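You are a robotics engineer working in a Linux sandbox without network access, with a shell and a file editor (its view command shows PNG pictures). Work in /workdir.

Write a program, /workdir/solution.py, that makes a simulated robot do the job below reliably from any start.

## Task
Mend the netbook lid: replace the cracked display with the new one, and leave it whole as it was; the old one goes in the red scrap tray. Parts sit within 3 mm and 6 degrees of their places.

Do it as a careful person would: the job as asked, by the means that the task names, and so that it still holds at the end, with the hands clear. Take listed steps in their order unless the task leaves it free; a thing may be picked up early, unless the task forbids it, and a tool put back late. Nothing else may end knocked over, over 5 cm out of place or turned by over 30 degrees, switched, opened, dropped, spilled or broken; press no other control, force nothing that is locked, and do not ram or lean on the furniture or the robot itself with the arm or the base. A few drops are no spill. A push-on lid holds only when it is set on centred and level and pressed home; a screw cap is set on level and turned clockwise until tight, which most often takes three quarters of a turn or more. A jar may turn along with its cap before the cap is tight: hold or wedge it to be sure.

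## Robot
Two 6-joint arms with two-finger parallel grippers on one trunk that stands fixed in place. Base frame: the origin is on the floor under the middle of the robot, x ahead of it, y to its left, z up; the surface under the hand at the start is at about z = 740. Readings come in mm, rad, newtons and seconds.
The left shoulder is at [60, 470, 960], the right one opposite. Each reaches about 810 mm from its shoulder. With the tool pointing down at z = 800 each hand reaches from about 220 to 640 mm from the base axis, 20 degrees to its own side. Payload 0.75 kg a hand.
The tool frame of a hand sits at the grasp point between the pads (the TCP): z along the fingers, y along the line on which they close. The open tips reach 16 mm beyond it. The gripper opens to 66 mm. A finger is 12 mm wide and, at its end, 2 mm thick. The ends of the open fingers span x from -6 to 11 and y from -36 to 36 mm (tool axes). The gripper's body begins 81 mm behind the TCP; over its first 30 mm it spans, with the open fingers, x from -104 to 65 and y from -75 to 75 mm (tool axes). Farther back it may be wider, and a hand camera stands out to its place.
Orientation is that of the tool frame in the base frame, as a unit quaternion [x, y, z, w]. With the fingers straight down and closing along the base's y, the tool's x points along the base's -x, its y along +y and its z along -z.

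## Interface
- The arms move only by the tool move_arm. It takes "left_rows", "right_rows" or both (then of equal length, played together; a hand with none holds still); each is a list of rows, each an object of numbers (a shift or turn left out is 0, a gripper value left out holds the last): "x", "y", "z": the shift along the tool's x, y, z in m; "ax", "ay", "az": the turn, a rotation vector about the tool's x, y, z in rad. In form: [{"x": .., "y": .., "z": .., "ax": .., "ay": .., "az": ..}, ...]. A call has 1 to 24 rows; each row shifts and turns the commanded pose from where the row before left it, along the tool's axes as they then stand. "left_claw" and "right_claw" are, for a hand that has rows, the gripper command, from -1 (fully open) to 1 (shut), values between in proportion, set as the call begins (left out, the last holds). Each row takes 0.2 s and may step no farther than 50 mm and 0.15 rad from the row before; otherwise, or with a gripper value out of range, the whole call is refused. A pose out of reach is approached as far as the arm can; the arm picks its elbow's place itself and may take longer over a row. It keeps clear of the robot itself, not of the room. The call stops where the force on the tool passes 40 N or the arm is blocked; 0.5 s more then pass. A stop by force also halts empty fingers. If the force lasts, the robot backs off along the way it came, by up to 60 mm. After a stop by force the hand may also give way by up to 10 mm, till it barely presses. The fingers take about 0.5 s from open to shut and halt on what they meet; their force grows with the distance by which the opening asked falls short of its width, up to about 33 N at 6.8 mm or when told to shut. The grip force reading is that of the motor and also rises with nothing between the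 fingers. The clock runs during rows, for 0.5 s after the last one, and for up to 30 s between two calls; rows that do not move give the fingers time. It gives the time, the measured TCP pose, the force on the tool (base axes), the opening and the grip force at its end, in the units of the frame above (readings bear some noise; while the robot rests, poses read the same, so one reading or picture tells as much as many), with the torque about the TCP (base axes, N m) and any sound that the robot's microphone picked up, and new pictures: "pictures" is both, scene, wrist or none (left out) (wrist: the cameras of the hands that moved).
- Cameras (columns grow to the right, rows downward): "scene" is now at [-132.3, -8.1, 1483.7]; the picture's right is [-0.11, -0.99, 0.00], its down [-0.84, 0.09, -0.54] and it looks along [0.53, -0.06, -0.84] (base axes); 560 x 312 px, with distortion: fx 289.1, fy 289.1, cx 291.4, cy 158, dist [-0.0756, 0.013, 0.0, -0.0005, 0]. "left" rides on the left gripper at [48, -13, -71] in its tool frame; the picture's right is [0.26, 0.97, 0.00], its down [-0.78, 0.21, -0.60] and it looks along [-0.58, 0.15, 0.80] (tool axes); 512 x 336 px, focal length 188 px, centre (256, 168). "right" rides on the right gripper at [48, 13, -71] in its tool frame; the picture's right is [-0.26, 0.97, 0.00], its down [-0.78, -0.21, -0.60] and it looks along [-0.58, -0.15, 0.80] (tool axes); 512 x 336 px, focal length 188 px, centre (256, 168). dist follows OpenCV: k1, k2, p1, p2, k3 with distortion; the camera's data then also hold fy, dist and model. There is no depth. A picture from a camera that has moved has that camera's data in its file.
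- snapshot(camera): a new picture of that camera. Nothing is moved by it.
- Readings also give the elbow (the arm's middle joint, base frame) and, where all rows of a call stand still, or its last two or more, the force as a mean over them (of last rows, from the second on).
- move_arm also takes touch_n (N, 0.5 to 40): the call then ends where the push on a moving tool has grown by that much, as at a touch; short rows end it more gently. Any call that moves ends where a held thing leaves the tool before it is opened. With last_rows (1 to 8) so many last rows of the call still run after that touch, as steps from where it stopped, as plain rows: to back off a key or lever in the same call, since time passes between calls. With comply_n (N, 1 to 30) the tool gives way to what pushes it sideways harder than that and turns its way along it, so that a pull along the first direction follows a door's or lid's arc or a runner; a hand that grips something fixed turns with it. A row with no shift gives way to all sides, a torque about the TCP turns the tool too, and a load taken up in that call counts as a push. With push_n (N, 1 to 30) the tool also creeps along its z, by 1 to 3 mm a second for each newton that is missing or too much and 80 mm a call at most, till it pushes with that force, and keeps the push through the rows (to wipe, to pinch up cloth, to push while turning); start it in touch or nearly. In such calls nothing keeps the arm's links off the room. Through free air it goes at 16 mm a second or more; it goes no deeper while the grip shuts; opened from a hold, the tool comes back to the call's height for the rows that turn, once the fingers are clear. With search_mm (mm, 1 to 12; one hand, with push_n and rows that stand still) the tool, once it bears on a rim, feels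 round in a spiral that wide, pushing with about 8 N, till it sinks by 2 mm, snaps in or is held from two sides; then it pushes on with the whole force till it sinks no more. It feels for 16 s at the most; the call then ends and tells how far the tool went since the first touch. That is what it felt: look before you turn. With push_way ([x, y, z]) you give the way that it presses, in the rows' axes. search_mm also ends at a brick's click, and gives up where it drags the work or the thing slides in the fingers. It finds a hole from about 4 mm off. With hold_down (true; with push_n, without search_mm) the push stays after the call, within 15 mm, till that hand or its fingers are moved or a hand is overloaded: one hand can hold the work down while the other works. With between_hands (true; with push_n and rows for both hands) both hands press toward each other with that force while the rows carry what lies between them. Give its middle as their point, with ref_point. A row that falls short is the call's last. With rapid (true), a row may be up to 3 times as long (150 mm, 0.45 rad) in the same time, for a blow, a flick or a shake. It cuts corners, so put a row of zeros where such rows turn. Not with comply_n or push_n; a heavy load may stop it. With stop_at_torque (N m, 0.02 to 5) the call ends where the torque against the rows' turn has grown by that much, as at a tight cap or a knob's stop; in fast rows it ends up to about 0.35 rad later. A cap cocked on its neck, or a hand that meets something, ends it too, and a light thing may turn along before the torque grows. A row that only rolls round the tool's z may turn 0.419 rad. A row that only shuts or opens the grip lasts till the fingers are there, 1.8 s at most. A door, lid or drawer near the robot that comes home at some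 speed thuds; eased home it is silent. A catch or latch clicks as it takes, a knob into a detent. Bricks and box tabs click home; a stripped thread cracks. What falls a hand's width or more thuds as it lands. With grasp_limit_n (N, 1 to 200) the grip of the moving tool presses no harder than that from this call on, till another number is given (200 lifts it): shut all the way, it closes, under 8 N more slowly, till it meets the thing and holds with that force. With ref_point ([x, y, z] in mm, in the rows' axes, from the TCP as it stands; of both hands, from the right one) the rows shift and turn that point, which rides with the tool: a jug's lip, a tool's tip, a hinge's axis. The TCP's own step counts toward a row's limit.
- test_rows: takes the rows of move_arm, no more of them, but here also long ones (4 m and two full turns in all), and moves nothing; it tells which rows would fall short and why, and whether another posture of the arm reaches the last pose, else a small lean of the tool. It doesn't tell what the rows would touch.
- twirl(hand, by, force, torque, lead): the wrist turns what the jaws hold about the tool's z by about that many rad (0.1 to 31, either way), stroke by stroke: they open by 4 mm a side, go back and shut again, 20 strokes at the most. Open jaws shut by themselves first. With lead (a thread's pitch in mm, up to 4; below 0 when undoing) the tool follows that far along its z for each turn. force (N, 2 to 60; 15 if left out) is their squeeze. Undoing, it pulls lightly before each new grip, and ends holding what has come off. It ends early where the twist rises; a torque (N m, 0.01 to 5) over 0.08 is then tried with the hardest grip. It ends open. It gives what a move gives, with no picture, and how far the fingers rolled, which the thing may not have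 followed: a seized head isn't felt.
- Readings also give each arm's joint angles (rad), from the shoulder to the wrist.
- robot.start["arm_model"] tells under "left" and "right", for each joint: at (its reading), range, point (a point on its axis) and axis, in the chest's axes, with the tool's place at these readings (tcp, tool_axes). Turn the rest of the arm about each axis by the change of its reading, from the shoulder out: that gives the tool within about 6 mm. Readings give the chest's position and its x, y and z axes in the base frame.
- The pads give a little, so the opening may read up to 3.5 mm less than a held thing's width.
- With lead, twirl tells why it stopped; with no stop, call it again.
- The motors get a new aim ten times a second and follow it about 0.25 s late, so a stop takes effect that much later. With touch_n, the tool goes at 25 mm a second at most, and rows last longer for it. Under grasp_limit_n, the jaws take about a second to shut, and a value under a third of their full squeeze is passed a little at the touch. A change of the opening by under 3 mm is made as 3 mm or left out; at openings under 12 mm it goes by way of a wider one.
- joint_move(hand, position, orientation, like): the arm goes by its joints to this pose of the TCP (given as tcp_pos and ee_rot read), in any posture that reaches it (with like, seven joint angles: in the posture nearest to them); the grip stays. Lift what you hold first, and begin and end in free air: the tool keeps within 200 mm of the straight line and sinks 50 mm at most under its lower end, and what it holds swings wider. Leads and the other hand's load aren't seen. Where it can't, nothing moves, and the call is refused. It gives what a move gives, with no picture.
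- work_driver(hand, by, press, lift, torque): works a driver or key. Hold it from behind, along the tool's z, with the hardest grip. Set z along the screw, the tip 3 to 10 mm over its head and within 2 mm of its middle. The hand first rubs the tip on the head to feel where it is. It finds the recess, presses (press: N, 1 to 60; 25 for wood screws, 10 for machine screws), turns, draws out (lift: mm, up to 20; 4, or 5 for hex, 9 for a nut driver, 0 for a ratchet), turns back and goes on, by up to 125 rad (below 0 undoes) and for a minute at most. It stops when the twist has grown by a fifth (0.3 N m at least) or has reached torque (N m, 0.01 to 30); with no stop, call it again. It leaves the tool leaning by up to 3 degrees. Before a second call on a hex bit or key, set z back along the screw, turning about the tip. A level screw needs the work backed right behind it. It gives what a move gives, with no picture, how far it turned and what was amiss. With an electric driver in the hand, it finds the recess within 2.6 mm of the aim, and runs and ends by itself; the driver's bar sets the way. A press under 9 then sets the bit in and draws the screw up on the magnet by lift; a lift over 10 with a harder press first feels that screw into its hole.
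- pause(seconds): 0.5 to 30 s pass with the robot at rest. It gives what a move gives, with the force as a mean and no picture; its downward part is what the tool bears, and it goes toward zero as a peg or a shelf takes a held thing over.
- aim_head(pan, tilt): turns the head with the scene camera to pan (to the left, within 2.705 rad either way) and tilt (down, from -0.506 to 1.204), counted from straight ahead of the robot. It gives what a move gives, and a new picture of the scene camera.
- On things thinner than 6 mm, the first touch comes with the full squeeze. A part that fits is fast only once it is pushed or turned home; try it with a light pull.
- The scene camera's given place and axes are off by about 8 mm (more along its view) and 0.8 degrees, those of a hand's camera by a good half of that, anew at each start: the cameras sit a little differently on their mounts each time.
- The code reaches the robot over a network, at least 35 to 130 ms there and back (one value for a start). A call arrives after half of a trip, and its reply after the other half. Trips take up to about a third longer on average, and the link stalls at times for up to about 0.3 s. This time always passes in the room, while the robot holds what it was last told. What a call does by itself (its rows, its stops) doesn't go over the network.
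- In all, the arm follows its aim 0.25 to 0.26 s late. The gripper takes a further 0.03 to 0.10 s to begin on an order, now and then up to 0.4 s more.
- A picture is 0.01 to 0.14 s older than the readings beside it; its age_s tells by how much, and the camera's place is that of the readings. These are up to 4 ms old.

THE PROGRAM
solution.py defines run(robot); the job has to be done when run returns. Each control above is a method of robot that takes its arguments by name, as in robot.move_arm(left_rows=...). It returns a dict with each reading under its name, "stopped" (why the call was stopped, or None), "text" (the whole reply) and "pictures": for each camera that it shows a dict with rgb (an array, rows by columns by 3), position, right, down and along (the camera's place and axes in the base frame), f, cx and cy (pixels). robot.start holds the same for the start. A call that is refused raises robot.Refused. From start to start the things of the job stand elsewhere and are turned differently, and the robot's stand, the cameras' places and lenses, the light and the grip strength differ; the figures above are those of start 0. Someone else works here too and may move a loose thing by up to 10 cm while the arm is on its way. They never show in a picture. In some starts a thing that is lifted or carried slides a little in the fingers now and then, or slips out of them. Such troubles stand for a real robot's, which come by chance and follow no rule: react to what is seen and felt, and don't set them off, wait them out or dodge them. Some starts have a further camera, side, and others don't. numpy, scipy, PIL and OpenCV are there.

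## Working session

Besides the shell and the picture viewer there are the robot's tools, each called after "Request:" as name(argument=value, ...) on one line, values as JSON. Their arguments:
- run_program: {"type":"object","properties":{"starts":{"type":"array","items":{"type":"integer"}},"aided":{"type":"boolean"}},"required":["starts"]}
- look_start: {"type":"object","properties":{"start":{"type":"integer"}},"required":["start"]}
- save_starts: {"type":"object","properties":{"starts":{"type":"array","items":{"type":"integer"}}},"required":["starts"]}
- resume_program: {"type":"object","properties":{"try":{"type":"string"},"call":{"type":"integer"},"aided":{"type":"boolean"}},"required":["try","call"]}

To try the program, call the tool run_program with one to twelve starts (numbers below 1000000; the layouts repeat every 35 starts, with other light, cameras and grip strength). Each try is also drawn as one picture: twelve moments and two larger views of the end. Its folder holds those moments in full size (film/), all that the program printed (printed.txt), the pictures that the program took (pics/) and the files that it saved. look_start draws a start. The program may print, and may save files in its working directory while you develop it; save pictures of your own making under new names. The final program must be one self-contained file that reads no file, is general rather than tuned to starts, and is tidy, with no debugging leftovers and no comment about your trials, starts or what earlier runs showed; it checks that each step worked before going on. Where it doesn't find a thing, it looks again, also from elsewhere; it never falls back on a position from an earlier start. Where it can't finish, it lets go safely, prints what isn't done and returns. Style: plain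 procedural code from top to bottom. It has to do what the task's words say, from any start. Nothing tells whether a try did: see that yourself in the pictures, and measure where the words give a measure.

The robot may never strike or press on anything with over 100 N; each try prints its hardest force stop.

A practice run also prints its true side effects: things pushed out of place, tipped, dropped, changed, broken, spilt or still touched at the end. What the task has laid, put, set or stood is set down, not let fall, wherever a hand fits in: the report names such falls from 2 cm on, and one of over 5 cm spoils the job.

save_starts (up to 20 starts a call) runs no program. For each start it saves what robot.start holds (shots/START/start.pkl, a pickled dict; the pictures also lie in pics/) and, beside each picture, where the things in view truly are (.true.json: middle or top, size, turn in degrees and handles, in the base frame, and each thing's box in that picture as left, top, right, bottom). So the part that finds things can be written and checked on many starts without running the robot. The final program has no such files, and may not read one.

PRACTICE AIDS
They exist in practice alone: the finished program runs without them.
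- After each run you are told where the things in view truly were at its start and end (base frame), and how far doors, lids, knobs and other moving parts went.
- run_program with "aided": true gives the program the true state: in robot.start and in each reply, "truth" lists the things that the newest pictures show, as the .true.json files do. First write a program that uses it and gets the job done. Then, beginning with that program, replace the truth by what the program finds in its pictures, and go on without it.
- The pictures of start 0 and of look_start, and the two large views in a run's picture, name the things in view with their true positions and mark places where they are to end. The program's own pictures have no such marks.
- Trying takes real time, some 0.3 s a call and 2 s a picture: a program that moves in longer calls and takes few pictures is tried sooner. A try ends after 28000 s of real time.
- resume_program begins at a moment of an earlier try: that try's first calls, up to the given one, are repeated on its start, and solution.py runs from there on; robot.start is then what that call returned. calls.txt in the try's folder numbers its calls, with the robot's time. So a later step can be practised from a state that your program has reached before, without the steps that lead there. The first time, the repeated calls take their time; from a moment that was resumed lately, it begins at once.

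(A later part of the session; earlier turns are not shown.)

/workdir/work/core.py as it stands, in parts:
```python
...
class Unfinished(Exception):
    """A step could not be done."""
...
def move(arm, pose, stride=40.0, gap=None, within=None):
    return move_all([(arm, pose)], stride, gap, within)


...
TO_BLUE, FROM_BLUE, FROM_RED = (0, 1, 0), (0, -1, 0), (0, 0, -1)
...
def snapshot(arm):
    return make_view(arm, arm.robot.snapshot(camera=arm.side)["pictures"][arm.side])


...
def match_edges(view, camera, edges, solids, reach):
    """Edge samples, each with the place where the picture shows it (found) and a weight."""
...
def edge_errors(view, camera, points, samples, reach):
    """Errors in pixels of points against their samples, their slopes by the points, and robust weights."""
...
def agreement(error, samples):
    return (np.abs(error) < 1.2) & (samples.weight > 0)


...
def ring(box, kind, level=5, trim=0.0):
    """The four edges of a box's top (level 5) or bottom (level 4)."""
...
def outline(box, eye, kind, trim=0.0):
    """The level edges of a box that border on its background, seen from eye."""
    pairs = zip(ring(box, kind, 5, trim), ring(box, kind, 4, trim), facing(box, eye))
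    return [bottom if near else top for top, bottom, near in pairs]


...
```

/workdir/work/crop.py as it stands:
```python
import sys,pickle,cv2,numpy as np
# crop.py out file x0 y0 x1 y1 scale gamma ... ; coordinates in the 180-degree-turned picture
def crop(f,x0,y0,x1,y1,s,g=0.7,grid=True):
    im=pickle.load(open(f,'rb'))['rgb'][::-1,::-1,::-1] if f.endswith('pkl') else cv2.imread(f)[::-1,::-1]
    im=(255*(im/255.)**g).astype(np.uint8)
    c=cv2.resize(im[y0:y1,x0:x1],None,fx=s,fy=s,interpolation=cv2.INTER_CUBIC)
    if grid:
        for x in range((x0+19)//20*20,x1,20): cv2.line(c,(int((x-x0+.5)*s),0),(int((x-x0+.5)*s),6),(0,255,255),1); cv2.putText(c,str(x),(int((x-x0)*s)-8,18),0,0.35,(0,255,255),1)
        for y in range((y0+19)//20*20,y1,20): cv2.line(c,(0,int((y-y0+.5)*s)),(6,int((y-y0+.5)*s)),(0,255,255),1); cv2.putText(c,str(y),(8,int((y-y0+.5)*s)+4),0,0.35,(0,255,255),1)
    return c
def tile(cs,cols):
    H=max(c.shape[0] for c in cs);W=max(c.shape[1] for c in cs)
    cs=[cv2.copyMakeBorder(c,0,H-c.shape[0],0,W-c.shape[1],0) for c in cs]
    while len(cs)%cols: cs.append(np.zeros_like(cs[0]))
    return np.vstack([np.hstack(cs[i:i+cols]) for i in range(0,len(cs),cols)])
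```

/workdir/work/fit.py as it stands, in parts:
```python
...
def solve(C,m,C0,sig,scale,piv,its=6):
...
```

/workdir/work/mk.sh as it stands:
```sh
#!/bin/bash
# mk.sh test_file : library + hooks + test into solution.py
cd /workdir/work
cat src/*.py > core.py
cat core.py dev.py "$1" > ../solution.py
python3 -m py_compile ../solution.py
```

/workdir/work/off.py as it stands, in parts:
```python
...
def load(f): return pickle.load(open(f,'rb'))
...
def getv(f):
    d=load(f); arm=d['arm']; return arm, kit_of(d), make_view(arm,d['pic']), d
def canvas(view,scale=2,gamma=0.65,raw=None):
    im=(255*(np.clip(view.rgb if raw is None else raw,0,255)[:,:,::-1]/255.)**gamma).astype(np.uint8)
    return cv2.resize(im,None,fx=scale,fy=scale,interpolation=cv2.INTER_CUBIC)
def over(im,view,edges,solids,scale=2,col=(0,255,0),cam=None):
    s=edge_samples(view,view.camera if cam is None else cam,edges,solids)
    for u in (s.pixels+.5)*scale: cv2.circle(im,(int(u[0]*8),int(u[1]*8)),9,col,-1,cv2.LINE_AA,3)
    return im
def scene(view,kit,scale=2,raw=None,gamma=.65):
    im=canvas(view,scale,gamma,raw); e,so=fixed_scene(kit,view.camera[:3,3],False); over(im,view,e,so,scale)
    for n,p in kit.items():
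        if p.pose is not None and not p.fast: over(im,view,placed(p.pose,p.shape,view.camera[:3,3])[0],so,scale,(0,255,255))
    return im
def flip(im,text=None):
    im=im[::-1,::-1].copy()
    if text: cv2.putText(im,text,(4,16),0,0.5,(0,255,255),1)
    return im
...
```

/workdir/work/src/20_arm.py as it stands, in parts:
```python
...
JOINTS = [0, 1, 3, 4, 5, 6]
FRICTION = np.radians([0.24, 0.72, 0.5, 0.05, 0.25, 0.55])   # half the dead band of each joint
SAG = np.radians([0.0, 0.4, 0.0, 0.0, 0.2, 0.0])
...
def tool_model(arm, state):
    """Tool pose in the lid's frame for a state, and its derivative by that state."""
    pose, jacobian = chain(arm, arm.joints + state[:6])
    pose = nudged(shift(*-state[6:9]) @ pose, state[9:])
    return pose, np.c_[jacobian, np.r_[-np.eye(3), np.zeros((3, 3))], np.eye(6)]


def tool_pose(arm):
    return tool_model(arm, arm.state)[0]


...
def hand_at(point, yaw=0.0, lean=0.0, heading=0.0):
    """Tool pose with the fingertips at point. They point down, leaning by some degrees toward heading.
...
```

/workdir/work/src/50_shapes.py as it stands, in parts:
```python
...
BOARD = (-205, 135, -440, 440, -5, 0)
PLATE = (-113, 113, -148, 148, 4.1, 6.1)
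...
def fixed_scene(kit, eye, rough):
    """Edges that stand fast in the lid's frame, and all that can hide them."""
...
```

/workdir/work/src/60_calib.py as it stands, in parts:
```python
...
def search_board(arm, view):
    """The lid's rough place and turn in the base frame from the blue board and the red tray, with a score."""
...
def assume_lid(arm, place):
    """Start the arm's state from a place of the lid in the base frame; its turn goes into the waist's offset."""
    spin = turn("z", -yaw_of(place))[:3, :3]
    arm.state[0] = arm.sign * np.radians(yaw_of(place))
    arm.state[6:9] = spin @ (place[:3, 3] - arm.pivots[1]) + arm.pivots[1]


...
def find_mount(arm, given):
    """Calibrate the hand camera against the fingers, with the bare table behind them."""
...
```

```bash
cd /workdir/work; cat src/40_vision.py src/50_shapes.py
```

```text
# ---------------------------------------------------------------- pictures and edge fitting

# Corners of two convex pieces that cover a finger; y counts outward from its pad.
FINGER_HULLS = (
    np.array([(-1.8, 0, 16), (7.9, 0, 16), (7.9, 2.1, 16), (-1.8, 2.1, 16),
              (-23, 6, -44), (-23, 28, -44), (14.6, 3, -16), (14.6, 16, -16)]),
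    np.array([(14, 4, -16), (14, 16, -16), (20, 5, -26), (20, 20, -26), (22, 5, -36), (22, 23, -36),
              (15, 6, -75), (15, 27, -75), (-30, 8, -75), (-30, 32, -75), (-23, 6, -44)]))
# What changes across an edge, going outward: weights of the grey, blue and red channel.
ANY, TO_LIGHT, TO_DARK = (0, 0, 0), (1, 0, 0), (-1, 0, 0)
TO_BLUE, FROM_BLUE, FROM_RED = (0, 1, 0), (0, -1, 0), (0, 0, -1)


def project(view, camera, points):
    local = (np.asarray(points, float) - camera[:3, 3]) @ camera[:3, :3]
    return local[..., :2] / np.maximum(local[..., 2:], 1e-3) * view.focal + view.centre, local[..., 2]


def blocked(view, pixels):
    """Whether pixels lie outside the picture or behind the fingers."""
    height, width = view.mask.shape
    cols = np.clip(np.round(pixels[..., 0]), 0, width - 1).astype(int)
    rows = np.clip(np.round(pixels[..., 1]), 0, height - 1).astype(int)
    return view.mask[rows, cols]


def values_at(image, pixels):
    return map_coordinates(image, [pixels[..., 1], pixels[..., 0]], order=1, mode="nearest")


def cover_hull(view, mask, camera, points):
    pixels = np.clip(project(view, camera, points)[0], -5000, 5000)
    cv2.fillConvexPoly(mask, cv2.convexHull(pixels.round().astype(np.int32)), 1)


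def finger_mask(view, mount, gap, grow):
    mask = np.zeros(view.rgb.shape[:2], np.uint8)
    for sign in (1, -1):
        for hull in FINGER_HULLS:
            cover_hull(view, mask, mount, (hull + [0, gap / 2, 0]) * [1, sign, 1])
    mask[[0, -1]] = mask[:, [0, -1]] = 1
    return cv2.dilate(mask, np.ones((2 * grow + 1,) * 2, np.uint8)) > 0


def make_view(arm, picture):
    """A hand camera's picture as grey, blue and red channels, with the fingers masked out."""
    smooth = cv2.GaussianBlur(np.asarray(picture["rgb"], np.float32), (0, 0), 0.7)
    red, green, blue = smooth.transpose(2, 0, 1)
    total = red + green + blue + 40
    view = SimpleNamespace(
        rgb=smooth, focal=picture["f"], centre=np.array([picture["cx"], picture["cy"]]) - 0.5, gap=arm.gap,
        channels=(np.sqrt(smooth.mean(2) + 5) * 20, (blue - red) / total * 500, (red - green) / total * 250))
    view.mask = finger_mask(view, arm.mount, arm.gap, 3)
    view.camera = tool_pose(arm) @ arm.mount
    return view


def snapshot(arm):
    return make_view(arm, arm.robot.snapshot(camera=arm.side)["pictures"][arm.side])


def hidden(eye, points, solids):
    """Whether each point is hidden from eye by one of solids, a list of (pose, boxes)."""
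    out = np.zeros(len(points), bool)
    for pose, boxes in solids:
        boxes, back = np.array(boxes, float), inverse(pose)
        start = carry(back, points)[:, None]
        way = carry(back, eye) - start + 1e-9
        low, high = (boxes[:, 0::2] + 0.2 - start) / way, (boxes[:, 1::2] - 0.2 - start) / way
        enter, leave = np.minimum(low, high).max(2), np.maximum(low, high).min(2)
        out |= ((enter < leave) & (leave > 0) & (enter < 1)).any(1)
    return out


def edge_samples(view, camera, edges, solids):
    """Visible points along edges, about 5 pixels apart, with the picture's normal at each."""
    table = np.array(edges, float)
    along = np.linspace(0, 1, 80)
    lines = table[:, None, 0] + (table[:, 1] - table[:, 0])[:, None] * along[:, None]
    pixels, depth = project(view, camera, lines)
    inside = (depth > 15) & (np.abs(pixels - view.centre) < view.centre + 20).all(2)
    length = np.linalg.norm(np.diff(pixels, axis=1), axis=2) * (inside[:, 1:] & inside[:, :-1])
    length = np.c_[np.zeros(len(table)), length.cumsum(1)]
    which, share = [], []
    for index in np.flatnonzero(length[:, -1] > 5):
        span = length[index, -1] - 3
        count = max(1, int(span / 5))
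        share += list(np.interp(1.5 + (np.arange(count) + 0.5) * span / count, length[index], along))
        which += [index] * count
    which = np.array(which, int)
    points = table[which, 0] + (table[which, 1] - table[which, 0]) * np.array(share)[:, None]
    pixels = project(view, camera, points)[0]
    seen = ~blocked(view, pixels) & ~hidden(camera[:3, 3], points, solids)
    which, points, pixels = which[seen], points[seen], pixels[seen]
    tangent = project(view, camera, points + (table[which, 1] - table[which, 0]) * 1e-3)[0] - pixels
    normal = tangent[:, ::-1] * [-1, 1] / np.linalg.norm(tangent, axis=1)[:, None]
    outward = project(view, camera, points + table[which, 3] * 0.1)[0] - pixels
    normal *= np.where((outward * normal).sum(1) < 0, -1, 1)[:, None]
    return SimpleNamespace(which=which, points=points, pixels=pixels, normal=normal, kind=table[which, 2])


def edge_strength(view, samples, reach):
    """Offsets along the samples' normals, and how well the picture's slope there fits each sample's kind."""
    steps = np.arange(-reach - 1.5, reach + 1.6, 0.5)
    line = samples.pixels[:, None] + samples.normal[:, None] * steps[:, None]
    tangent = samples.normal[:, None, ::-1] * [-1, 1]
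    slopes = []
    for channel in view.channels:
        profile = sum(values_at(channel, line + tangent * side) for side in (-2, 0, 2)) / 3
        slopes.append((profile[:, 4:] - profile[:, :-4]) / 2)
    slopes = np.stack(slopes, 2)
    strength = np.where(samples.kind.any(1)[:, None], (slopes * samples.kind[:, None]).sum(2),
                        np.sqrt(slopes ** 2 @ [1, 0.3, 0.3]))
    return steps[2:-2], strength * ~blocked(view, line[:, 2:-2])


def match_edges(view, camera, edges, solids, reach):
    """Edge samples, each with the place where the picture shows it (found) and a weight."""
    samples = edge_samples(view, camera, edges, solids)
    steps, strength = edge_strength(view, samples, reach)
    left, middle, right = strength[:, :-2], strength[:, 1:-1], strength[:, 2:]
    peaks = middle * ((middle >= right) & (middle > left) & (middle > 2.5) & (left != 0) & (right != 0))
    best = (np.sqrt(np.abs(peaks)) * np.exp(-(steps[1:-1] / reach) ** 2)).argmax(1)
    pick = np.arange(len(best)), best
    fine = (left[pick] - right[pick]) / (2 * (left[pick] - 2 * middle[pick] + right[pick]) - 1e-9)
    samples.found = samples.pixels + samples.normal * (steps[1:-1][best] + 0.5 * np.clip(fine, -1, 1))[:, None]
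    samples.weight = np.clip(peaks[pick] / 8, 0, 1)
    return samples


def edge_errors(view, camera, points, samples, reach):
    """Errors in pixels of points against their samples, their slopes by the points, and robust weights."""
    local = (points - camera[:3, 3]) @ camera[:3, :3]
    depth = np.maximum(local[:, 2:], 1)
    error = ((local[:, :2] / depth * view.focal + view.centre - samples.found) * samples.normal).sum(1)
    slope = np.c_[samples.normal, -(samples.normal * local[:, :2]).sum(1) / depth[:, 0]] * view.focal / depth
    scale = max(0.7, reach / 3)
    return error, slope @ camera[:3, :3].T, samples.weight / (1 + (error / scale) ** 2) ** 2 / (2 * scale) ** 2


def agreement(error, samples):
    return (np.abs(error) < 1.2) & (samples.weight > 0)


def fit_pose(views, shape, guess, deviation, reaches, solids=(), start=None):
    """Fit the pose of a shape to views.

    shape(eye) gives its edges and boxes; deviation tells how far the pose may lie from guess.
    Gives the pose, the share of its visible edges that the pictures confirm, and their number.
    """
    pose = guess if start is None else start
    for reach in reaches:
        matches = []
        for view in views:
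            camera = inverse(pose) @ view.camera
            edges, boxes = shape(camera[:3, 3])
            around = [(np.eye(4), boxes)] + [(inverse(pose) @ place, more) for place, more in solids]
            matches.append(match_edges(view, camera, edges, around, reach))
        for _ in range(4):
            normal_matrix = np.diag(1 / deviation ** 2)
            gradient = offset(pose, guess) / deviation ** 2
            good = []
            for view, samples in zip(views, matches):
                points = carry(pose, samples.points)
                error, slope, weight = edge_errors(view, view.camera, points, samples, reach)
                jacobian = np.c_[slope, np.cross(points - pose[:3, 3], slope)]
                normal_matrix += jacobian.T @ (jacobian * weight[:, None])
                gradient += jacobian.T @ (weight * error)
                good += list(agreement(error, samples))
            pose = nudged(pose, -np.linalg.solve(normal_matrix, gradient))
    return pose, sum(good) / max(1, len(good)), sum(good)


def ring(box, kind, level=5, trim=0.0):
    """The four edges of a box's top (level 5) or bottom (level 4)."""
    x0, x1, y0, y1 = box[:4]
    z = box[level]
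    return [((x0, y0 + trim, z), (x0, y1 - trim, z), kind, (-1, 0, 0)),
            ((x1, y0 + trim, z), (x1, y1 - trim, z), kind, (1, 0, 0)),
            ((x0 + trim, y0, z), (x1 - trim, y0, z), kind, (0, -1, 0)),
            ((x0 + trim, y1, z), (x1 - trim, y1, z), kind, (0, 1, 0))]


def facing(box, eye):
    return eye[0] < box[0], eye[0] > box[1], eye[1] < box[2], eye[1] > box[3]


def outline(box, eye, kind, trim=0.0):
    """The level edges of a box that border on its background, seen from eye."""
    pairs = zip(ring(box, kind, 5, trim), ring(box, kind, 4, trim), facing(box, eye))
    return [bottom if near else top for top, bottom, near in pairs]


def creases(box, eye, kind=ANY):
    """The top edges of a box between its top and a side that eye sees."""
    return [edge for edge, near in zip(ring(box, kind), facing(box, eye)) if near]


def uprights(box, eye, kind=ANY):
    """The upright edges of a box that border on its background."""
    near = facing(box, eye)
    return [((box[i], box[j], box[4]), (box[i], box[j], box[5]), kind, (2 * i - 1, 2 * j - 5, 0))
            for i in (0, 1) for j in (2, 3) if near[i] != near[j]]


# ---------------------------------------------------------------- the kit's shapes

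# Boxes are (x0, x1, y0, y1, z0, z1).
BOARD = (-205, 135, -440, 440, -5, 0)
PLATE = (-113, 113, -148, 148, 4.1, 6.1)
SHELL = (-92.9, 92.9, -132.8, 132.8, 6.1, 14.3)
BEZEL = (-93, 93, -132.8, 132.8, 14.3, 24.5)
WINDOW = (-53.4, 74.3, -112, 112, 14.3, 24.5)
TRAY = (-90, 90, -135.5, 135.5, 4, 21.7)
TRAY_PLACE = shift(-107, 300)
COVER = (-7.5, 7.5, -15, 15, -17, 0)
COVER_LIP = (-7.5, 16.3, -15, 15, -2, 0)
COVER_SEATS = {1: shift(-101.8, 92, 27.2), -1: shift(-101.8, -92, 27.2)}


def frame_boxes(outer, inner):
    x0, x1, y0, y1, z0, z1 = outer
    return [(x0, inner[0], y0, y1, z0, z1), (inner[1], x1, y0, y1, z0, z1),
            (x0, x1, y0, inner[2], z0, z1), (x0, x1, inner[3], y1, z0, z1)]


def tray_shape(eye):
    return outline(TRAY, eye, FROM_RED, 12), [(-88, 88, -133, 133, 4, 21.7)]


def bezel_shape(eye):
    return ring(BEZEL, ANY) + ring(WINDOW, ANY) + uprights(BEZEL, eye), frame_boxes(BEZEL, WINDOW)


def cover_shape(eye):
    edges = ring(COVER_LIP, ANY) + uprights(COVER, eye)
    return edges, [COVER, COVER_LIP]


def placed(pose, shape, eye):
    """A shape's edges in the frame in which it has this pose, and its solid."""
    edges, boxes = shape(carry(inverse(pose), eye))
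    edges = [(carry(pose, a), carry(pose, b), kind, pose[:3, :3] @ out) for a, b, kind, out in edges]
    return edges, (pose, boxes)


def fixed_scene(kit, eye, rough):
    """Edges that stand fast in the lid's frame, and all that can hide them."""
    edges = outline(PLATE, eye, TO_BLUE) + ring(BOARD, FROM_BLUE)
    solids = [(np.eye(4), [PLATE, SHELL])]
    if not rough:
        edges += [edge for edge, near in zip(ring(SHELL, TO_LIGHT, 4), facing(SHELL, eye)) if near]
    for name, part in kit.items():
        if part.pose is not None:
            more, solid = placed(part.pose, part.shape, eye)
            solids.append(solid)
            if part.fast and (name == "tray" or not rough):
                edges += more
    return edges, solids


def new_kit():
    def part(shape, pose):
        return SimpleNamespace(shape=shape, pose=pose, fast=True)
    return {"tray": part(tray_shape, TRAY_PLACE), "bezel": part(bezel_shape, np.eye(4)),
            "left cover": part(cover_shape, COVER_SEATS[1]), "right cover": part(cover_shape, COVER_SEATS[-1])}
```

```bash
cd /workdir/work; cat src/60_calib.py dev.py t1.py off.py
```

```text
# ---------------------------------------------------------------- finding the hands and the lid

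def given_mount(start, side):
    picture = start["pictures"][side]
    tool = Rotation.from_quat(start[side + "_ee_rot"]).as_matrix()
    axes = np.array([picture["right"], picture["down"], picture["along"]]).T
    camera = frame(Rotation.from_matrix(axes).as_matrix(), picture["position"])
    return inverse(frame(tool, start[side + "_tcp_pos"])) @ camera


def finger_edges(gap):
    """The three straight lines of each finger's outline, in the tool frame."""
    edges = []
    for sign in (1, -1):
        for a, b, out in (((-2.5, 0.2, 14), (-17.9, 4.4, -29), (-1, -1, 0)),
                          ((-0.8, 0, 16), (6.9, 0, 16), (0, -1, 1)),
                          ((8.3, 2.9, 14), (14.2, 14.9, -14), (1, 1, 0))):
            ends = (np.array([a, b]) + [0, gap / 2, 0]) * [1, sign, 1]
            edges.append((ends[0], ends[1], TO_LIGHT, np.array(out) * [1, sign, 1]))
    return edges


def fit_mount(views, given):
    """Where the camera sits on the hand, from the fingers' outlines; and the share of them confirmed."""
    for view in views:
        view.mask = np.zeros_like(view.mask)
    grid = np.stack(np.meshgrid(*[np.arange(-14, 14.1, 1.75)] * 3), -1).reshape(-1, 1, 3)
    score = 0
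    for view in views:
        samples = edge_samples(view, given, finger_edges(view.gap), [])
        pixels = project(view, given, samples.points[::2] - grid)[0]
        across = samples.normal[::2] * 3
        contrast = values_at(view.channels[0], pixels + across) - values_at(view.channels[0], pixels - across)
        score = score + np.clip(contrast, -10, 40).mean(1)
    step = np.r_[grid[score.argmax(), 0], 0, 0, 0]
    for reach in (6, 4, 3, 2, 2):
        matches = [match_edges(view, nudged(given, step), finger_edges(view.gap), [], reach) for view in views]

        def errors(step):
            parts = [edge_errors(view, nudged(given, step), samples.points, samples, reach)[0] * samples.weight
                     for view, samples in zip(views, matches)]
            return np.r_[np.concatenate(parts), step / spread(5, 0.35)]
        fit = least_squares(errors, step, loss="soft_l1", f_scale=0.5, x_scale=spread(1, 0.3))
        step = fit.x
    weights = np.concatenate([samples.weight for samples in matches])
    return nudged(given, step), np.mean((np.abs(fit.fun[:-6]) < 1) & (weights > 0.3))


def search_board(arm, view):
    """The lid's rough place and turn in the base frame from the blue board and the red tray, with a score."""
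    x, y = (grid.ravel() for grid in np.meshgrid(np.arange(-240, 180, 16.0), np.arange(-500, 500, 16.0)))

    def within(box, x, y):
        return (x > box[0]) & (x < box[1]) & (y > box[2]) & (y < box[3])
    tray = within(TRAY, x - TRAY_PLACE[0, 3], y - TRAY_PLACE[1, 3])
    blue = within(BOARD, x, y) & ~within(PLATE, x, y) & ~tray
    known = ~((y < -190) & (y > -460) & (x < 70) & (x > -205))
    points = np.c_[x, y, np.where(blue, 0, 10)][known]
    camera = chain(arm, arm.joints)[0] @ arm.mount
    images = [cv2.GaussianBlur(channel, (0, 0), 3) for channel in view.channels[1:]]
    seen = ~view.mask
    low, high = np.percentile(images[0][seen], [45, 97])
    images = [np.clip((images[0] - low) / (high - low + 1e-6), 0, 1) - 0.5, np.clip(images[1] / 60, 0, 1) - 0.5]
    labels = [np.where(blue, 1.0, -0.5)[known], np.where(tray, 1.0, -0.3)[known]]

    def best_of(xs, ys, yaws):
        results = []
        places = np.array([(px, py, BOARD_HEIGHT) for px in xs for py in ys])
        for yaw in yaws:
            pixels, depth = project(view, camera, carry(turn("z", yaw), points) + places[:, None])
            weight = (depth > 50) & ~blocked(view, pixels)
            cols, rows = (pixels * weight[..., None]).round().astype(int).transpose(2, 0, 1)
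            total = sum((image[rows, cols] * label * weight).sum(1) for image, label in zip(images, labels))
            score = total / (weight.sum(1) + 300)
            results.append((score.max(), *places[score.argmax(), :2], yaw))
        return max(results)
    _, x0, y0, yaw = best_of(np.arange(330, 680, 25), np.arange(-300, 301, 25), range(-24, 25, 6))
    near = np.arange(-24, 25, 6)
    score, x0, y0, yaw = best_of(x0 + near, y0 + near, yaw + np.arange(-6, 7, 2))
    return shift(x0, y0, BOARD_HEIGHT) @ turn("z", yaw), score


def assume_lid(arm, place):
    """Start the arm's state from a place of the lid in the base frame; its turn goes into the waist's offset."""
    spin = turn("z", -yaw_of(place))[:3, :3]
    arm.state[0] = arm.sign * np.radians(yaw_of(place))
    arm.state[6:9] = spin @ (place[:3, 3] - arm.pivots[1]) + arm.pivots[1]


def correct(arm, kit, view, stages=((4, False), (2.5, False), (2, False)), least=0.5):
    """Refine the arm's state from the fixed edges in view; gives the share of edges confirmed."""
    state, information = arm.state.copy(), np.linalg.inv(arm.doubt)
    for reach, rough in stages:
        camera = tool_model(arm, state)[0] @ arm.mount
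        samples = match_edges(view, camera, *fixed_scene(kit, camera[:3, 3], rough), reach)
        for _ in range(4):
            tool, by_state = tool_model(arm, state)
            error, slope, weight = edge_errors(view, tool @ arm.mount, samples.points, samples, reach)
            jacobian = -np.c_[slope, np.cross(samples.points - tool[:3, 3], slope)] @ by_state
            total = information + jacobian.T @ (jacobian * weight[:, None])
            state -= np.linalg.solve(total, information @ (state - arm.state) + jacobian.T @ (weight * error))
    good = agreement(error, samples)
    share = good.sum() / max(len(good), 40)
    if share >= least:
        arm.state, arm.doubt = state, np.linalg.inv(total)
    view.camera = tool_pose(arm) @ arm.mount
    view.share = share
    return share


def look(arm, kit):
    """A new picture, with the hand's place corrected by it."""
    view = snapshot(arm)
    if correct(arm, kit, view) < 0.5:
        correct(arm, kit, view, ((9, True), (6, True), (4, False), (2.5, False), (2, False)))
    return view


def find_lid(arm, kit):
    """Look down from high up till the board is found, then take the arm's first bearings."""
    prior = arm.state.copy()
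    for x, y, lean in ((330, 230, 8), (300, 330, 14), (360, 160, 0), (260, 200, 20)):
        arm.state = prior.copy()
        move(arm, hand_at((x, arm.sign * y, 270), -arm.sign * 20, lean, -arm.sign * 20), gap=0)
        view = snapshot(arm)
        place, score = search_board(arm, view)
        assume_lid(arm, place)
        stages = ((20, True), (14, True), (9, True), (6, True), (4, True), (3, False), (2, False))
        if correct(arm, kit, view, stages, 0.55) >= 0.55:
            return
    raise Unfinished("the lid was not found")


def find_mount(arm, given):
    """Calibrate the hand camera against the fingers, with the bare table behind them."""
    for x, y, yaw in ((-150, 510, 50), (-60, 500, 30), (-170, 540, 80)):
        move(arm, hand_at((x, arm.sign * y, 130), arm.sign * yaw), gap=FULL_GAP)
        move(arm, hand_at((x, arm.sign * y, 85), arm.sign * yaw, -15, arm.sign * yaw))
        views = [snapshot(arm)]
        set_gap([arm], FULL_GAP / 2)
        views.append(snapshot(arm))
        mount, share = fit_mount(views, given)
        if share > 0.75:
            arm.mount = mount
            return
    raise Unfinished("the %s fingers were not seen clearly" % arm.side)


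def survey(arm, kit):
    """Learn the arm's joint offsets from views of the lid, coming lower and turning the wrist."""
    s = arm.sign
    for point, yaw, lean in (((-130, 170, 200), -35, 5), ((-60, 190, 150), -75, 10), ((-140, 110, 120), -10, 5),
                             ((-20, 170, 90), -100, 15), ((-120, 130, 70), -45, 0), ((-30, 130, 65), 0, 0)):
        point = np.array(point) * [1, s, 1]
        pose = hand_at(point, s * yaw, lean, bearing(arm, point))
        if joints_for(arm, pose, 15) is None:
            pose = reaching(arm, point, s * yaw)
        move(arm, pose, gap=FULL_GAP)
        view = snapshot(arm)
        correct(arm, kit, view, ((12, True), (7, True), (4, False), (2.5, False), (2, False)))


def park(arm):
    move(arm, hand_at(np.array([330, arm.sign * 400, 230]) - np.r_[arm.state[6:8], 0]))


def take_bearings(arm, kit):
    given = given_mount(arm.robot.start, arm.side)
    arm.mount = given
    doubt = arm.doubt.copy()
    find_lid(arm, kit)
    find_mount(arm, given)
    arm.doubt = doubt
    survey(arm, kit)
    park(arm)


# ---- development hooks
import pickle, copy, os, time
np.set_printoptions(suppress=True, linewidth=170, precision=2)
DEV = SimpleNamespace(calls=0, n=0, kit=None, verbose=False, log=[])
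class Spy:
    def __init__(s, r): s._r = r; s.start = r.start; s.Refused = r.Refused
    def __getattr__(s, name):
        f = getattr(s._r, name)
        def g(**kw):
            out = f(**kw); DEV.calls += 1; DEV.last = out
            if name != 'snapshot':
                DEV.log.append((DEV.calls, name, kw, {k: v for k, v in out.items() if k not in ('pictures', 'text')}))
                extra = [l for l in out['text'].split('\n') if any(w in l.lower() for w in ('sound', 'click', 'thud', 'crack', 'heard', 'left the', 'stopped'))]
                if out['stopped'] or extra: print('   #%d' % DEV.calls, 'stopped:', out['stopped'], extra)
            return out
        return g
def bare(arm): return SimpleNamespace(**{k: copy.deepcopy(v) for k, v in vars(arm).items() if k != 'robot'})
def kitstate(kit): return {k: {a: (b.__name__ if callable(b) else b) for a, b in vars(p).items()} for k, p in kit.items()} if kit else None
def snapshot(arm, tag=''):
    r = arm.robot.snapshot(camera=arm.side); pic = r['pictures'][arm.side]
    DEV.n += 1; DEV.truth = r.get('truth')
    pickle.dump(dict(pic=pic, rgb=pic['rgb'], arm=bare(arm), kit=kitstate(DEV.kit), truth=r.get('truth'), call=DEV.calls), open('v%04d%s.pkl' % (DEV.calls, arm.side[0]), 'wb'))
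    return make_view(arm, pic)
def truth(name=None):
    return [(t['name'], t.get('centre'), t['yaw'], t.get('tilt')) for t in DEV.truth or [] if 'yaw' in t and (name is None or name in t['name'])]
def show(arm, tag=''):
    p = tool_pose(arm) @ shift(*TIP)
    print('#%d' % DEV.calls, tag, arm.side[0], 'tip', p[:3, 3], 'z', p[:3, 2], 'F', arm.force, 'gap', arm.gap, 'lag', np.degrees(arm.lag))
def checkpoint(name, arms, kit):
    pickle.dump(dict(arms=[bare(a) for a in arms], kit=kitstate(kit), calls=DEV.calls), open('cp_%s.pkl' % name, 'wb')); print('checkpoint', name, 'call', DEV.calls)
def restore(robot, path):
    d = pickle.load(open(path, 'rb')); DEV.calls = d['calls']
    for a in d['arms']: a.robot = robot
    kit = {k: SimpleNamespace(**{a: (globals()[b] if a == 'shape' else b) for a, b in p.items()}) for k, p in d['kit'].items()}
    DEV.kit = kit
    return d['arms'], kit
def flush(): pickle.dump(DEV.log, open('log.pkl', 'wb'))
_correct = correct
def correct(arm, kit, view, *a, **k):
    p0 = tool_pose(arm); s = _correct(arm, kit, view, *a, **k); e = offset(tool_pose(arm), p0)
    if DEV.verbose or s < 0.6: print('   #%d correct' % DEV.calls, arm.side[0], round(s, 2), e[:3], np.degrees(e[3:]))
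    return s
def run(robot):
    robot = Spy(robot); DEV.verbose = True
    print(os.getcwd(), os.path.exists('/workdir/work/t1.py'))
    arms = [new_arm(robot, s) for s in ('left', 'right')]; kit = DEV.kit = new_kit()
    move_all([(a, hand_at((300, a.sign * 400, 270))) for a in arms])
    for arm in arms:
        take_bearings(arm, kit)
        print(arm.side, np.degrees(arm.state[:6]), arm.state[6:9], 'mount', offset(arm.mount, given_mount(robot.start, arm.side)) * [1,1,1,57,57,57])
    checkpoint('cal', arms, kit)
    arm = arms[0]; rng = np.random.default_rng(0)
    for i in range(8):
        goal = reaching(arm, np.array([-100, 92, 50]) + rng.normal(size=3) * (8 if i < 4 else 1.5))
        out = []
        for k in range(4):
            move(arm, goal); out.append(offset(tool_pose(arm), goal)[:3])
        print(np.array(out).round(1).tolist())
    flush()
import pickle, glob, copy, sys, os
import core
from core import *
from crop import tile
np.set_printoptions(suppress=True, linewidth=170, precision=2)
def load(f): return pickle.load(open(f,'rb'))
def kit_of(d):
    return {k: SimpleNamespace(**{a: (getattr(core,b) if a == 'shape' else b) for a, b in p.items()}) for k, p in d['kit'].items()}
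def getv(f):
    d=load(f); arm=d['arm']; return arm, kit_of(d), make_view(arm,d['pic']), d
def canvas(view,scale=2,gamma=0.65,raw=None):
    im=(255*(np.clip(view.rgb if raw is None else raw,0,255)[:,:,::-1]/255.)**gamma).astype(np.uint8)
    return cv2.resize(im,None,fx=scale,fy=scale,interpolation=cv2.INTER_CUBIC)
def over(im,view,edges,solids,scale=2,col=(0,255,0),cam=None):
    s=edge_samples(view,view.camera if cam is None else cam,edges,solids)
    for u in (s.pixels+.5)*scale: cv2.circle(im,(int(u[0]*8),int(u[1]*8)),9,col,-1,cv2.LINE_AA,3)
    return im
def scene(view,kit,scale=2,raw=None,gamma=.65):
    im=canvas(view,scale,gamma,raw); e,so=fixed_scene(kit,view.camera[:3,3],False); over(im,view,e,so,scale)
    for n,p in kit.items():
        if p.pose is not None and not p.fast: over(im,view,placed(p.pose,p.shape,view.camera[:3,3])[0],so,scale,(0,255,255))
    return im
def flip(im,text=None):
    im=im[::-1,::-1].copy()
    if text: cv2.putText(im,text,(4,16),0,0.5,(0,255,255),1)
    return im
def dg(e): return np.r_[e[:3],np.degrees(e[3:])]
```

```bash
cd /workdir/work; python3 - <<'E'
import re
s=open('src/50_shapes.py').read()
s=s.replace('''    edges = outline(PLATE, eye, TO_BLUE) + ring(BOARD, FROM_BLUE)
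''','''    near, _, right, left = ring(BOARD, FROM_BLUE)
    edges = outline(PLATE, eye, TO_BLUE) + [near, right, left]
    edges += [((BOARD[1], 250 * s, 0), (BOARD[1], 440 * s, 0), FROM_BLUE, (1, 0, 0)) for s in (1, -1)]
''')
open('src/50_shapes.py','w').write(s)
s=open('src/60_calib.py').read()
a=s.index('def correct(');b=s.index('def find_mount')
new='''def fit_state(arm, kit, view, state, reaches):
    """Refine a guess of the arm's state by the fixed edges in view.

    Gives the share of edges confirmed, the state and its covariance.
    """
    information = np.linalg.inv(arm.doubt)
    for reach in reaches:
        camera = tool_model(arm, state)[0] @ arm.mount
        samples = match_edges(view, camera, *fixed_scene(kit, camera[:3, 3], reach > 5), reach)
        for _ in range(4):
            tool, by_state = tool_model(arm, state)
            error, slope, weight = edge_errors(view, tool @ arm.mount, samples.points, samples, reach)
            jacobian = -np.c_[slope, np.cross(samples.points - tool[:3, 3], slope)] @ by_state
            total = information + jacobian.T @ (jacobian * weight[:, None])
            state = state - np.linalg.solve(total, information @ (state - arm.state) + jacobian.T @ (weight * error))
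    good = agreement(error, samples)
    return good.sum() / max(len(good), 40), state, np.linalg.inv(total)


def correct(arm, kit, view, enough=0.7, least=0.5, restarts=0):
    """Correct the arm's state by a view, searching wider till enough edges agree; gives their share."""
    guesses = np.random.default_rng(0).multivariate_normal(arm.state, arm.doubt / 8, restarts)
    trials = [(arm.state, (4, 2.5, 2)), (arm.state, (9, 6, 4, 2.5, 2))]
    trials += [(guess, (16, 11, 7, 4, 2.5, 2)) for guess in [arm.state, *guesses][:restarts]]
    best = (0, None, None)
    for guess, reaches in trials:
        best = max(best, fit_state(arm, kit, view, guess, reaches), key=lambda fit: fit[0])
        if best[0] >= enough:
            break
    if best[0] >= least:
        arm.state, arm.doubt = best[1:]
    view.camera = tool_pose(arm) @ arm.mount
    view.share = best[0]
    return view.share


def look(arm, kit):
    """A new picture, with the hand's place corrected by it."""
    view = snapshot(arm)
    correct(arm, kit, view)
    return view


def find_lid(arm, kit):
    """Look down from high up till the board is found; gives that view and the joint angles it was taken at."""
    prior = arm.state.copy()
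    for x, y, lean in ((330, 230, 8), (300, 330, 14), (360, 160, 0), (260, 200, 20)):
        arm.state = prior.copy()
        move(arm, hand_at((x, arm.sign * y, 270), -arm.sign * 20, lean, -arm.sign * 20), gap=0)
        view = snapshot(arm)
        assume_lid(arm, search_board(arm, view)[0])
        if correct(arm, kit, view, 0.85, 0.6, restarts=8) >= 0.6:
            return view, arm.joints
    raise Unfinished("the lid was not found")


'''
s=s[:a]+new+s[b:]
s=s.replace('''        view = snapshot(arm)
        correct(arm, kit, view, ((12, True), (7, True), (4, False), (2.5, False), (2, False)))
''','''        correct(arm, kit, snapshot(arm), 0.85, 0.6, restarts=4)
''')
s=s.replace('''    find_lid(arm, kit)
    find_mount(arm, given)
    arm.doubt = doubt
''','''    view, joints = find_lid(arm, kit)
    find_mount(arm, given)
    joints, arm.joints, arm.doubt = arm.joints, joints, doubt
    correct(arm, kit, view, 0.85, 0.6, restarts=4)
    arm.joints = joints
''')
open('src/60_calib.py','w').write(s)
s=open('src/20_arm.py').read()
s=s.replace("[0.24, 0.72, 0.5, 0.05, 0.25, 0.55]","[0.24, 0.68, 0.45, 0.05, 0.22, 0.3]")
open('src/20_arm.py','w').write(s)
E
./mk.sh t1.py; cat lagan.py
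```

```text
from off import *
import sys
R=sys.argv[1]; side=sys.argv[2]; lo,hi=int(sys.argv[3]),int(sys.argv[4])
lg=load(R+'/log.pkl'); arm=load(sorted(glob.glob(R+'/v*%s.pkl'%side[0]))[0])['arm']
st=load('../shots/%s/start.pkl'%R.split('start')[-1].strip('/'))
cmd=frame(Rotation.from_quat(st[side+'_ee_rot']).as_matrix(),st[side+'_tcp_pos']); 
prevq=None;prevc=None
for n,name,kw,out in lg:
    for r in kw.get(side+'_rows',[]):
        g=lambda k:r.get(k,0); cmd=cmd@frame(Rotation.from_rotvec([g('ax'),g('ay'),g('az')]).as_matrix(),np.array([g('x'),g('y'),g('z')])*1000)
    take_reading(arm,out); q=arm.joints.copy(); c=solve_joints(arm,cmd,q)
    if lo<=n<=hi and prevq is not None and c is not None: print(n,'dcmd',np.degrees(c-prevc),'dq',np.degrees(q-prevq),'lag',np.degrees(c-q+SAG))
    prevq,prevc=q,c
```

Request:
run_program(starts=[0,2])

```text
start 0: the program ran to its end; ended at 93 s after 73 calls; force stops 0; side effects: none; picture: runs/009_start0/film.png
truly, at the start (base frame, mm): new display middle [402.0, -381.0, 759.0], turned -109.0 degrees; black bezel middle [493.0, 0.0, 764.0], turned -90.0 degrees; grey hinge cover middle [396.0, 92.0, 764.0], turned -90.0 degrees; grey hinge cover middle [396.0, -92.0, 764.0], turned -90.0 degrees; cracked display middle [497.0, 0.0, 760.0], turned -90.0 degrees; lid scrap top [386.0, 300.0, 749.0], turned -90.0 degrees; blue kit board middle [458.0, 0.0, 746.0], turned -90.0 degrees; netbook lid middle [493.0, 0.0, 757.0], turned -90.0 degrees; red scrap tray middle [386.0, 300.0, 756.0], turned -90.0 degrees
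truly, at the end (base frame, mm): new display middle [402.0, -381.0, 759.0], turned -109.0 degrees; black bezel middle [493.0, 0.0, 764.0], turned -90.0 degrees; grey hinge cover middle [396.0, 92.0, 764.0], turned -90.0 degrees; grey hinge cover middle [396.0, -92.0, 764.0], turned -90.0 degrees; cracked display middle [497.0, 0.0, 760.0], turned -90.0 degrees; lid scrap top [386.0, 300.0, 749.0], turned -90.0 degrees; blue kit board middle [458.0, 0.0, 746.0], turned -90.0 degrees; netbook lid middle [493.0, 0.0, 757.0], turned -90.0 degrees; red scrap tray middle [386.0, 300.0, 756.0], turned -90.0 degrees; lid leaflet middle [744.0, -9.0, 873.0], turned -89.0 degrees; grey tray middle [738.0, 375.0, 760.0], turned -90.0 degrees
/workdir/runs/009_start0 True
   #3 correct l 0.93 [  1.72 -15.1   -2.69] [ 2.54 -2.52 -0.83]
   #8 correct l 0.93 [1.93 1.72 1.31] [-0.05 -0.07  0.29]
   #10 correct l 0.84 [2.71 2.07 0.95] [-0.37  0.13  0.18]
   #12 correct l 0.93 [1.19 0.57 1.15] [0.02 0.16 0.37]
   #14 correct l 0.89 [-0.39  0.36 -1.34] [ 0.19 -0.08  0.08]
   #16 correct l 0.95 [1.02 0.37 0.88] [ 0.06 -0.03  0.2 ]
   #18 correct l 0.98 [ 0.12  0.64 -0.61] [0.2  0.01 0.03]
   #20 correct l 0.96 [ 0.22 -0.9  -0.01] [-0.09 -0.05  0.14]
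left [ 0.27 -0.03  0.4  -3.08 -0.38 -1.61] [497.12   5.89 744.76] mount [ 1.73 -2.49  1.09 -0.03 -0.02  0.3 ]
   #23 correct r 0.85 [-3.02  4.16 -4.94] [-0.19  0.45 -2.03]
   #28 correct r 0.85 [-2.41 -0.39  4.35] [ 0.47  0.09 -0.25]
   #30 correct r 0.83 [ 1.73 -2.2   1.3 ] [ 0.28 -0.06 -0.14]
   #32 correct r 0.94 [ 1.06 -0.19  1.  ] [ 0.05  0.19 -0.23]
   #34 correct r 0.95 [-0.43  0.23 -0.56] [-0.09 -0.1   0.06]
   #36 correct r 0.92 [0.71 0.01 0.3 ] [ 0.03  0.09 -0.13]
   #38 correct r 0.92 [ 0.01 -0.02 -0.07] [-0.09  0.03 -0.07]
   #40 correct r 0.95 [ 0.11  0.89 -0.1 ] [-0.    0.03  0.03]
right [-0.52 -0.61  0.58  0.82  0.25 -0.23] [493.03  -0.26 745.35] mount [-1.5  -0.04  4.87  0.45  0.02 -0.3 ]
checkpoint cal call 41
[[-0.5, 4.9, -1.1], [0.4, 0.9, -1.0], [0.4, -1.2, -1.7], [-0.1, -0.7, 0.2]]
[[0.4, -2.5, 0.3], [0.4, -1.8, -2.2], [-0.5, -0.7, -1.1], [-0.7, -0.3, 0.1]]
[[1.8, -0.5, 3.1], [1.0, 1.7, 0.0], [1.0, 0.0, -0.3], [1.0, -0.2, 1.4]]
[[-0.8, -1.4, -3.7], [-0.8, -1.0, 0.9], [-0.3, -1.8, 0.7], [-0.2, 0.6, 0.3]]
[[1.2, 0.2, 1.9], [1.4, -0.3, -1.3], [1.0, -0.0, 0.3], [0.4, 0.7, -0.5]]
[[-1.4, 0.3, 0.2], [0.0, -1.1, 1.8], [0.4, -0.0, 0.0], [0.3, -0.3, -0.7]]
[[-1.2, 1.4, -1.6], [0.1, 0.2, -0.8], [0.0, 0.4, -0.1], [0.1, 0.2, 0.1]]
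[[1.4, -0.3, 3.1], [1.0, -0.3, -0.3], [-1.5, 2.2, -0.1], [0.1, 0.3, 0.2]]

start 2: the program ran to its end; ended at 92 s after 73 calls; force stops 0; side effects: none; picture: runs/009_start2/film.png
truly, at the start (base frame, mm): new display middle [415.0, -220.0, 757.0], turned 178.0 degrees; black bezel middle [493.0, 100.0, 764.0], turned -90.0 degrees; grey hinge cover middle [396.0, 192.0, 764.0], turned -90.0 degrees; grey hinge cover middle [396.0, 8.0, 764.0], turned -90.0 degrees; cracked display middle [497.0, 100.0, 760.0], turned -90.0 degrees; lid scrap top [386.0, 400.0, 749.0], turned -90.0 degrees; blue kit board middle [458.0, 100.0, 746.0], turned -90.0 degrees; netbook lid middle [493.0, 100.0, 757.0], turned -90.0 degrees; red scrap tray middle [386.0, 400.0, 756.0], turned -90.0 degrees
truly, at the end (base frame, mm): new display middle [415.0, -220.0, 757.0], turned 178.0 degrees; black bezel middle [493.0, 100.0, 764.0], turned -90.0 degrees; grey hinge cover middle [396.0, 192.0, 764.0], turned -90.0 degrees; grey hinge cover middle [396.0, 8.0, 764.0], turned -90.0 degrees; cracked display middle [497.0, 100.0, 760.0], turned -90.0 degrees; lid scrap top [386.0, 400.0, 749.0], turned -90.0 degrees; blue kit board middle [458.0, 100.0, 746.0], turned -90.0 degrees; netbook lid middle [493.0, 100.0, 757.0], turned -90.0 degrees; red scrap tray middle [386.0, 400.0, 756.0], turned -90.0 degrees; lid leaflet middle [744.0, 88.0, 873.0], turned -91.0 degrees; grey tray middle [738.0, 475.0, 760.0], turned -90.0 degrees
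/workdir/runs/009_start2 True
   #3 correct l 0.97 [ -8.16 -11.03   1.71] [ 2.4  -2.63 -1.4 ]
   #8 correct l 0.98 [ 3.72 -1.91 -1.71] [ 0.14 -0.1  -0.18]
   #10 correct l 0.85 [-0.97  2.    0.65] [-0.35 -0.33  0.  ]
   #12 correct l 0.88 [0.97 0.96 1.34] [-0.02  0.2   0.3 ]
   #14 correct l 0.94 [-0.28 -0.27 -0.84] [ 0.03 -0.21 -0.14]
   #16 correct l 0.92 [ 0.19 -0.54  0.8 ] [0.06 0.1  0.15]
   #18 correct l 0.97 [0.26 0.22 0.2 ] [0.25 0.   0.02]
   #20 correct l 0.97 [ 0.33 -1.    0.13] [-0.02 -0.06  0.13]
left [ 0.68 -0.14  0.09 -3.31 -0.31 -2.39] [495.95 103.73 745.73] mount [ 3.84  0.27 -2.4   0.11  0.03 -0.2 ]
   #23 correct r 0.92 [ -1.84 -29.35  -0.92] [ 1.76  0.76 -0.88]
   #28 correct r 0.92 [7.82 1.67 0.23] [-0.12 -0.06  0.06]
   #30 correct r 0.89 [-5.77  1.48  2.35] [-0.26  0.01  0.01]
   #32 correct r 0.95 [0.59 0.2  0.78] [-0.11  0.22 -0.15]
   #34 correct r 0.95 [ 0.11  0.06 -0.41] [-0.07 -0.11  0.09]
   #36 correct r 0.92 [ 0.71 -0.19  0.46] [-0.09  0.23 -0.12]
   #38 correct r 0.94 [-0.06 -0.31 -0.66] [-0.1  -0.03 -0.01]
   #40 correct r 0.9 [ 0.2   0.73 -0.32] [ 0.04 -0.11  0.06]
right [-0.61 -0.58  0.5   1.48 -0.1   2.09] [494.31 101.85 745.35] mount [ 8.29 -0.06 -0.29 -0.21 -0.04  0.07]
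checkpoint cal call 41
[[-2.7, 3.1, -5.0], [0.3, 1.2, -2.3], [0.2, -0.0, 0.5], [0.4, -1.0, 0.4]]
[[-0.2, -0.5, -0.2], [-0.4, -0.6, -1.2], [0.4, 0.2, 0.1], [0.6, 0.2, 0.2]]
[[-0.2, 1.5, -0.9], [0.5, 0.7, 1.5], [0.4, -1.4, 0.5], [-1.0, -0.7, -0.4]]
[[-1.2, 1.7, -0.0], [-0.1, 1.3, -0.5], [0.9, -0.6, 0.4], [0.2, 0.6, -0.0]]
[[-0.3, -2.5, -0.2], [0.7, -1.0, 0.1], [-0.3, 0.1, -0.2], [0.3, -0.5, 0.0]]
[[-0.3, -1.4, 0.4], [0.6, -1.6, -0.4], [-0.9, 0.3, -0.7], [1.7, -0.0, 1.1]]
[[1.8, -0.4, 0.7], [-0.2, 1.1, -0.6], [0.6, 1.6, -0.4], [1.5, 0.1, 1.2]]
[[-0.1, 0.5, -0.4], [-0.4, -0.5, -0.2], [-0.7, 0.4, 0.3], [0.8, -0.7, 0.5]]
```

```bash
cd /workdir/work; cat crop.py; cat > sv.py <<'E'
# sv.py out scale over(0/1) files...
from off import *
out,scale,ov=sys.argv[1],float(sys.argv[2]),int(sys.argv[3])
ims=[]
for f in sys.argv[4:]:
    arm,kit,v,d=getv(f)
    if ov: correct(arm,kit,v)
    im=scene(v,kit,scale,d['rgb']) if ov else canvas(v,scale,.65,d['rgb'])
    ims.append(flip(im,os.path.basename(f)))
cv2.imwrite(out,tile(ims,2) if len(ims)>1 else ims[0])
E
python3 sv.py a.png 1.5 0 ../runs/009_start0/v0018l.pkl ../runs/009_start0/v0020l.pkl ../runs/009_start0/v0038r.pkl ../runs/009_start0/v0036r.pkl; python3 - <<'E'
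import json
for t in json.load(open('/workdir/shots/0/pics/000_left.true.json')) if False else []: print(t)
import glob
f=sorted(glob.glob('/workdir/shots/0/**/*.true.json',recursive=True));print(f)
for t in json.load(open(f[-1])): print(t)
E
```

```text
import sys,pickle,cv2,numpy as np
# crop.py out file x0 y0 x1 y1 scale gamma ... ; coordinates in the 180-degree-turned picture
def crop(f,x0,y0,x1,y1,s,g=0.7,grid=True):
    im=pickle.load(open(f,'rb'))['rgb'][::-1,::-1,::-1] if f.endswith('pkl') else cv2.imread(f)[::-1,::-1]
    im=(255*(im/255.)**g).astype(np.uint8)
    c=cv2.resize(im[y0:y1,x0:x1],None,fx=s,fy=s,interpolation=cv2.INTER_CUBIC)
    if grid:
        for x in range((x0+19)//20*20,x1,20): cv2.line(c,(int((x-x0+.5)*s),0),(int((x-x0+.5)*s),6),(0,255,255),1); cv2.putText(c,str(x),(int((x-x0)*s)-8,18),0,0.35,(0,255,255),1)
        for y in range((y0+19)//20*20,y1,20): cv2.line(c,(0,int((y-y0+.5)*s)),(6,int((y-y0+.5)*s)),(0,255,255),1); cv2.putText(c,str(y),(8,int((y-y0+.5)*s)+4),0,0.35,(0,255,255),1)
    return c
def tile(cs,cols):
    H=max(c.shape[0] for c in cs);W=max(c.shape[1] for c in cs)
    cs=[cv2.copyMakeBorder(c,0,H-c.shape[0],0,W-c.shape[1],0) for c in cs]
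    while len(cs)%cols: cs.append(np.zeros_like(cs[0]))
    return np.vstack([np.hstack(cs[i:i+cols]) for i in range(0,len(cs),cols)])
['/workdir/shots/0/pics/000_left.true.json', '/workdir/shots/0/pics/000_right.true.json', '/workdir/shots/0/pics/000_scene.true.json']
time_s
things
```

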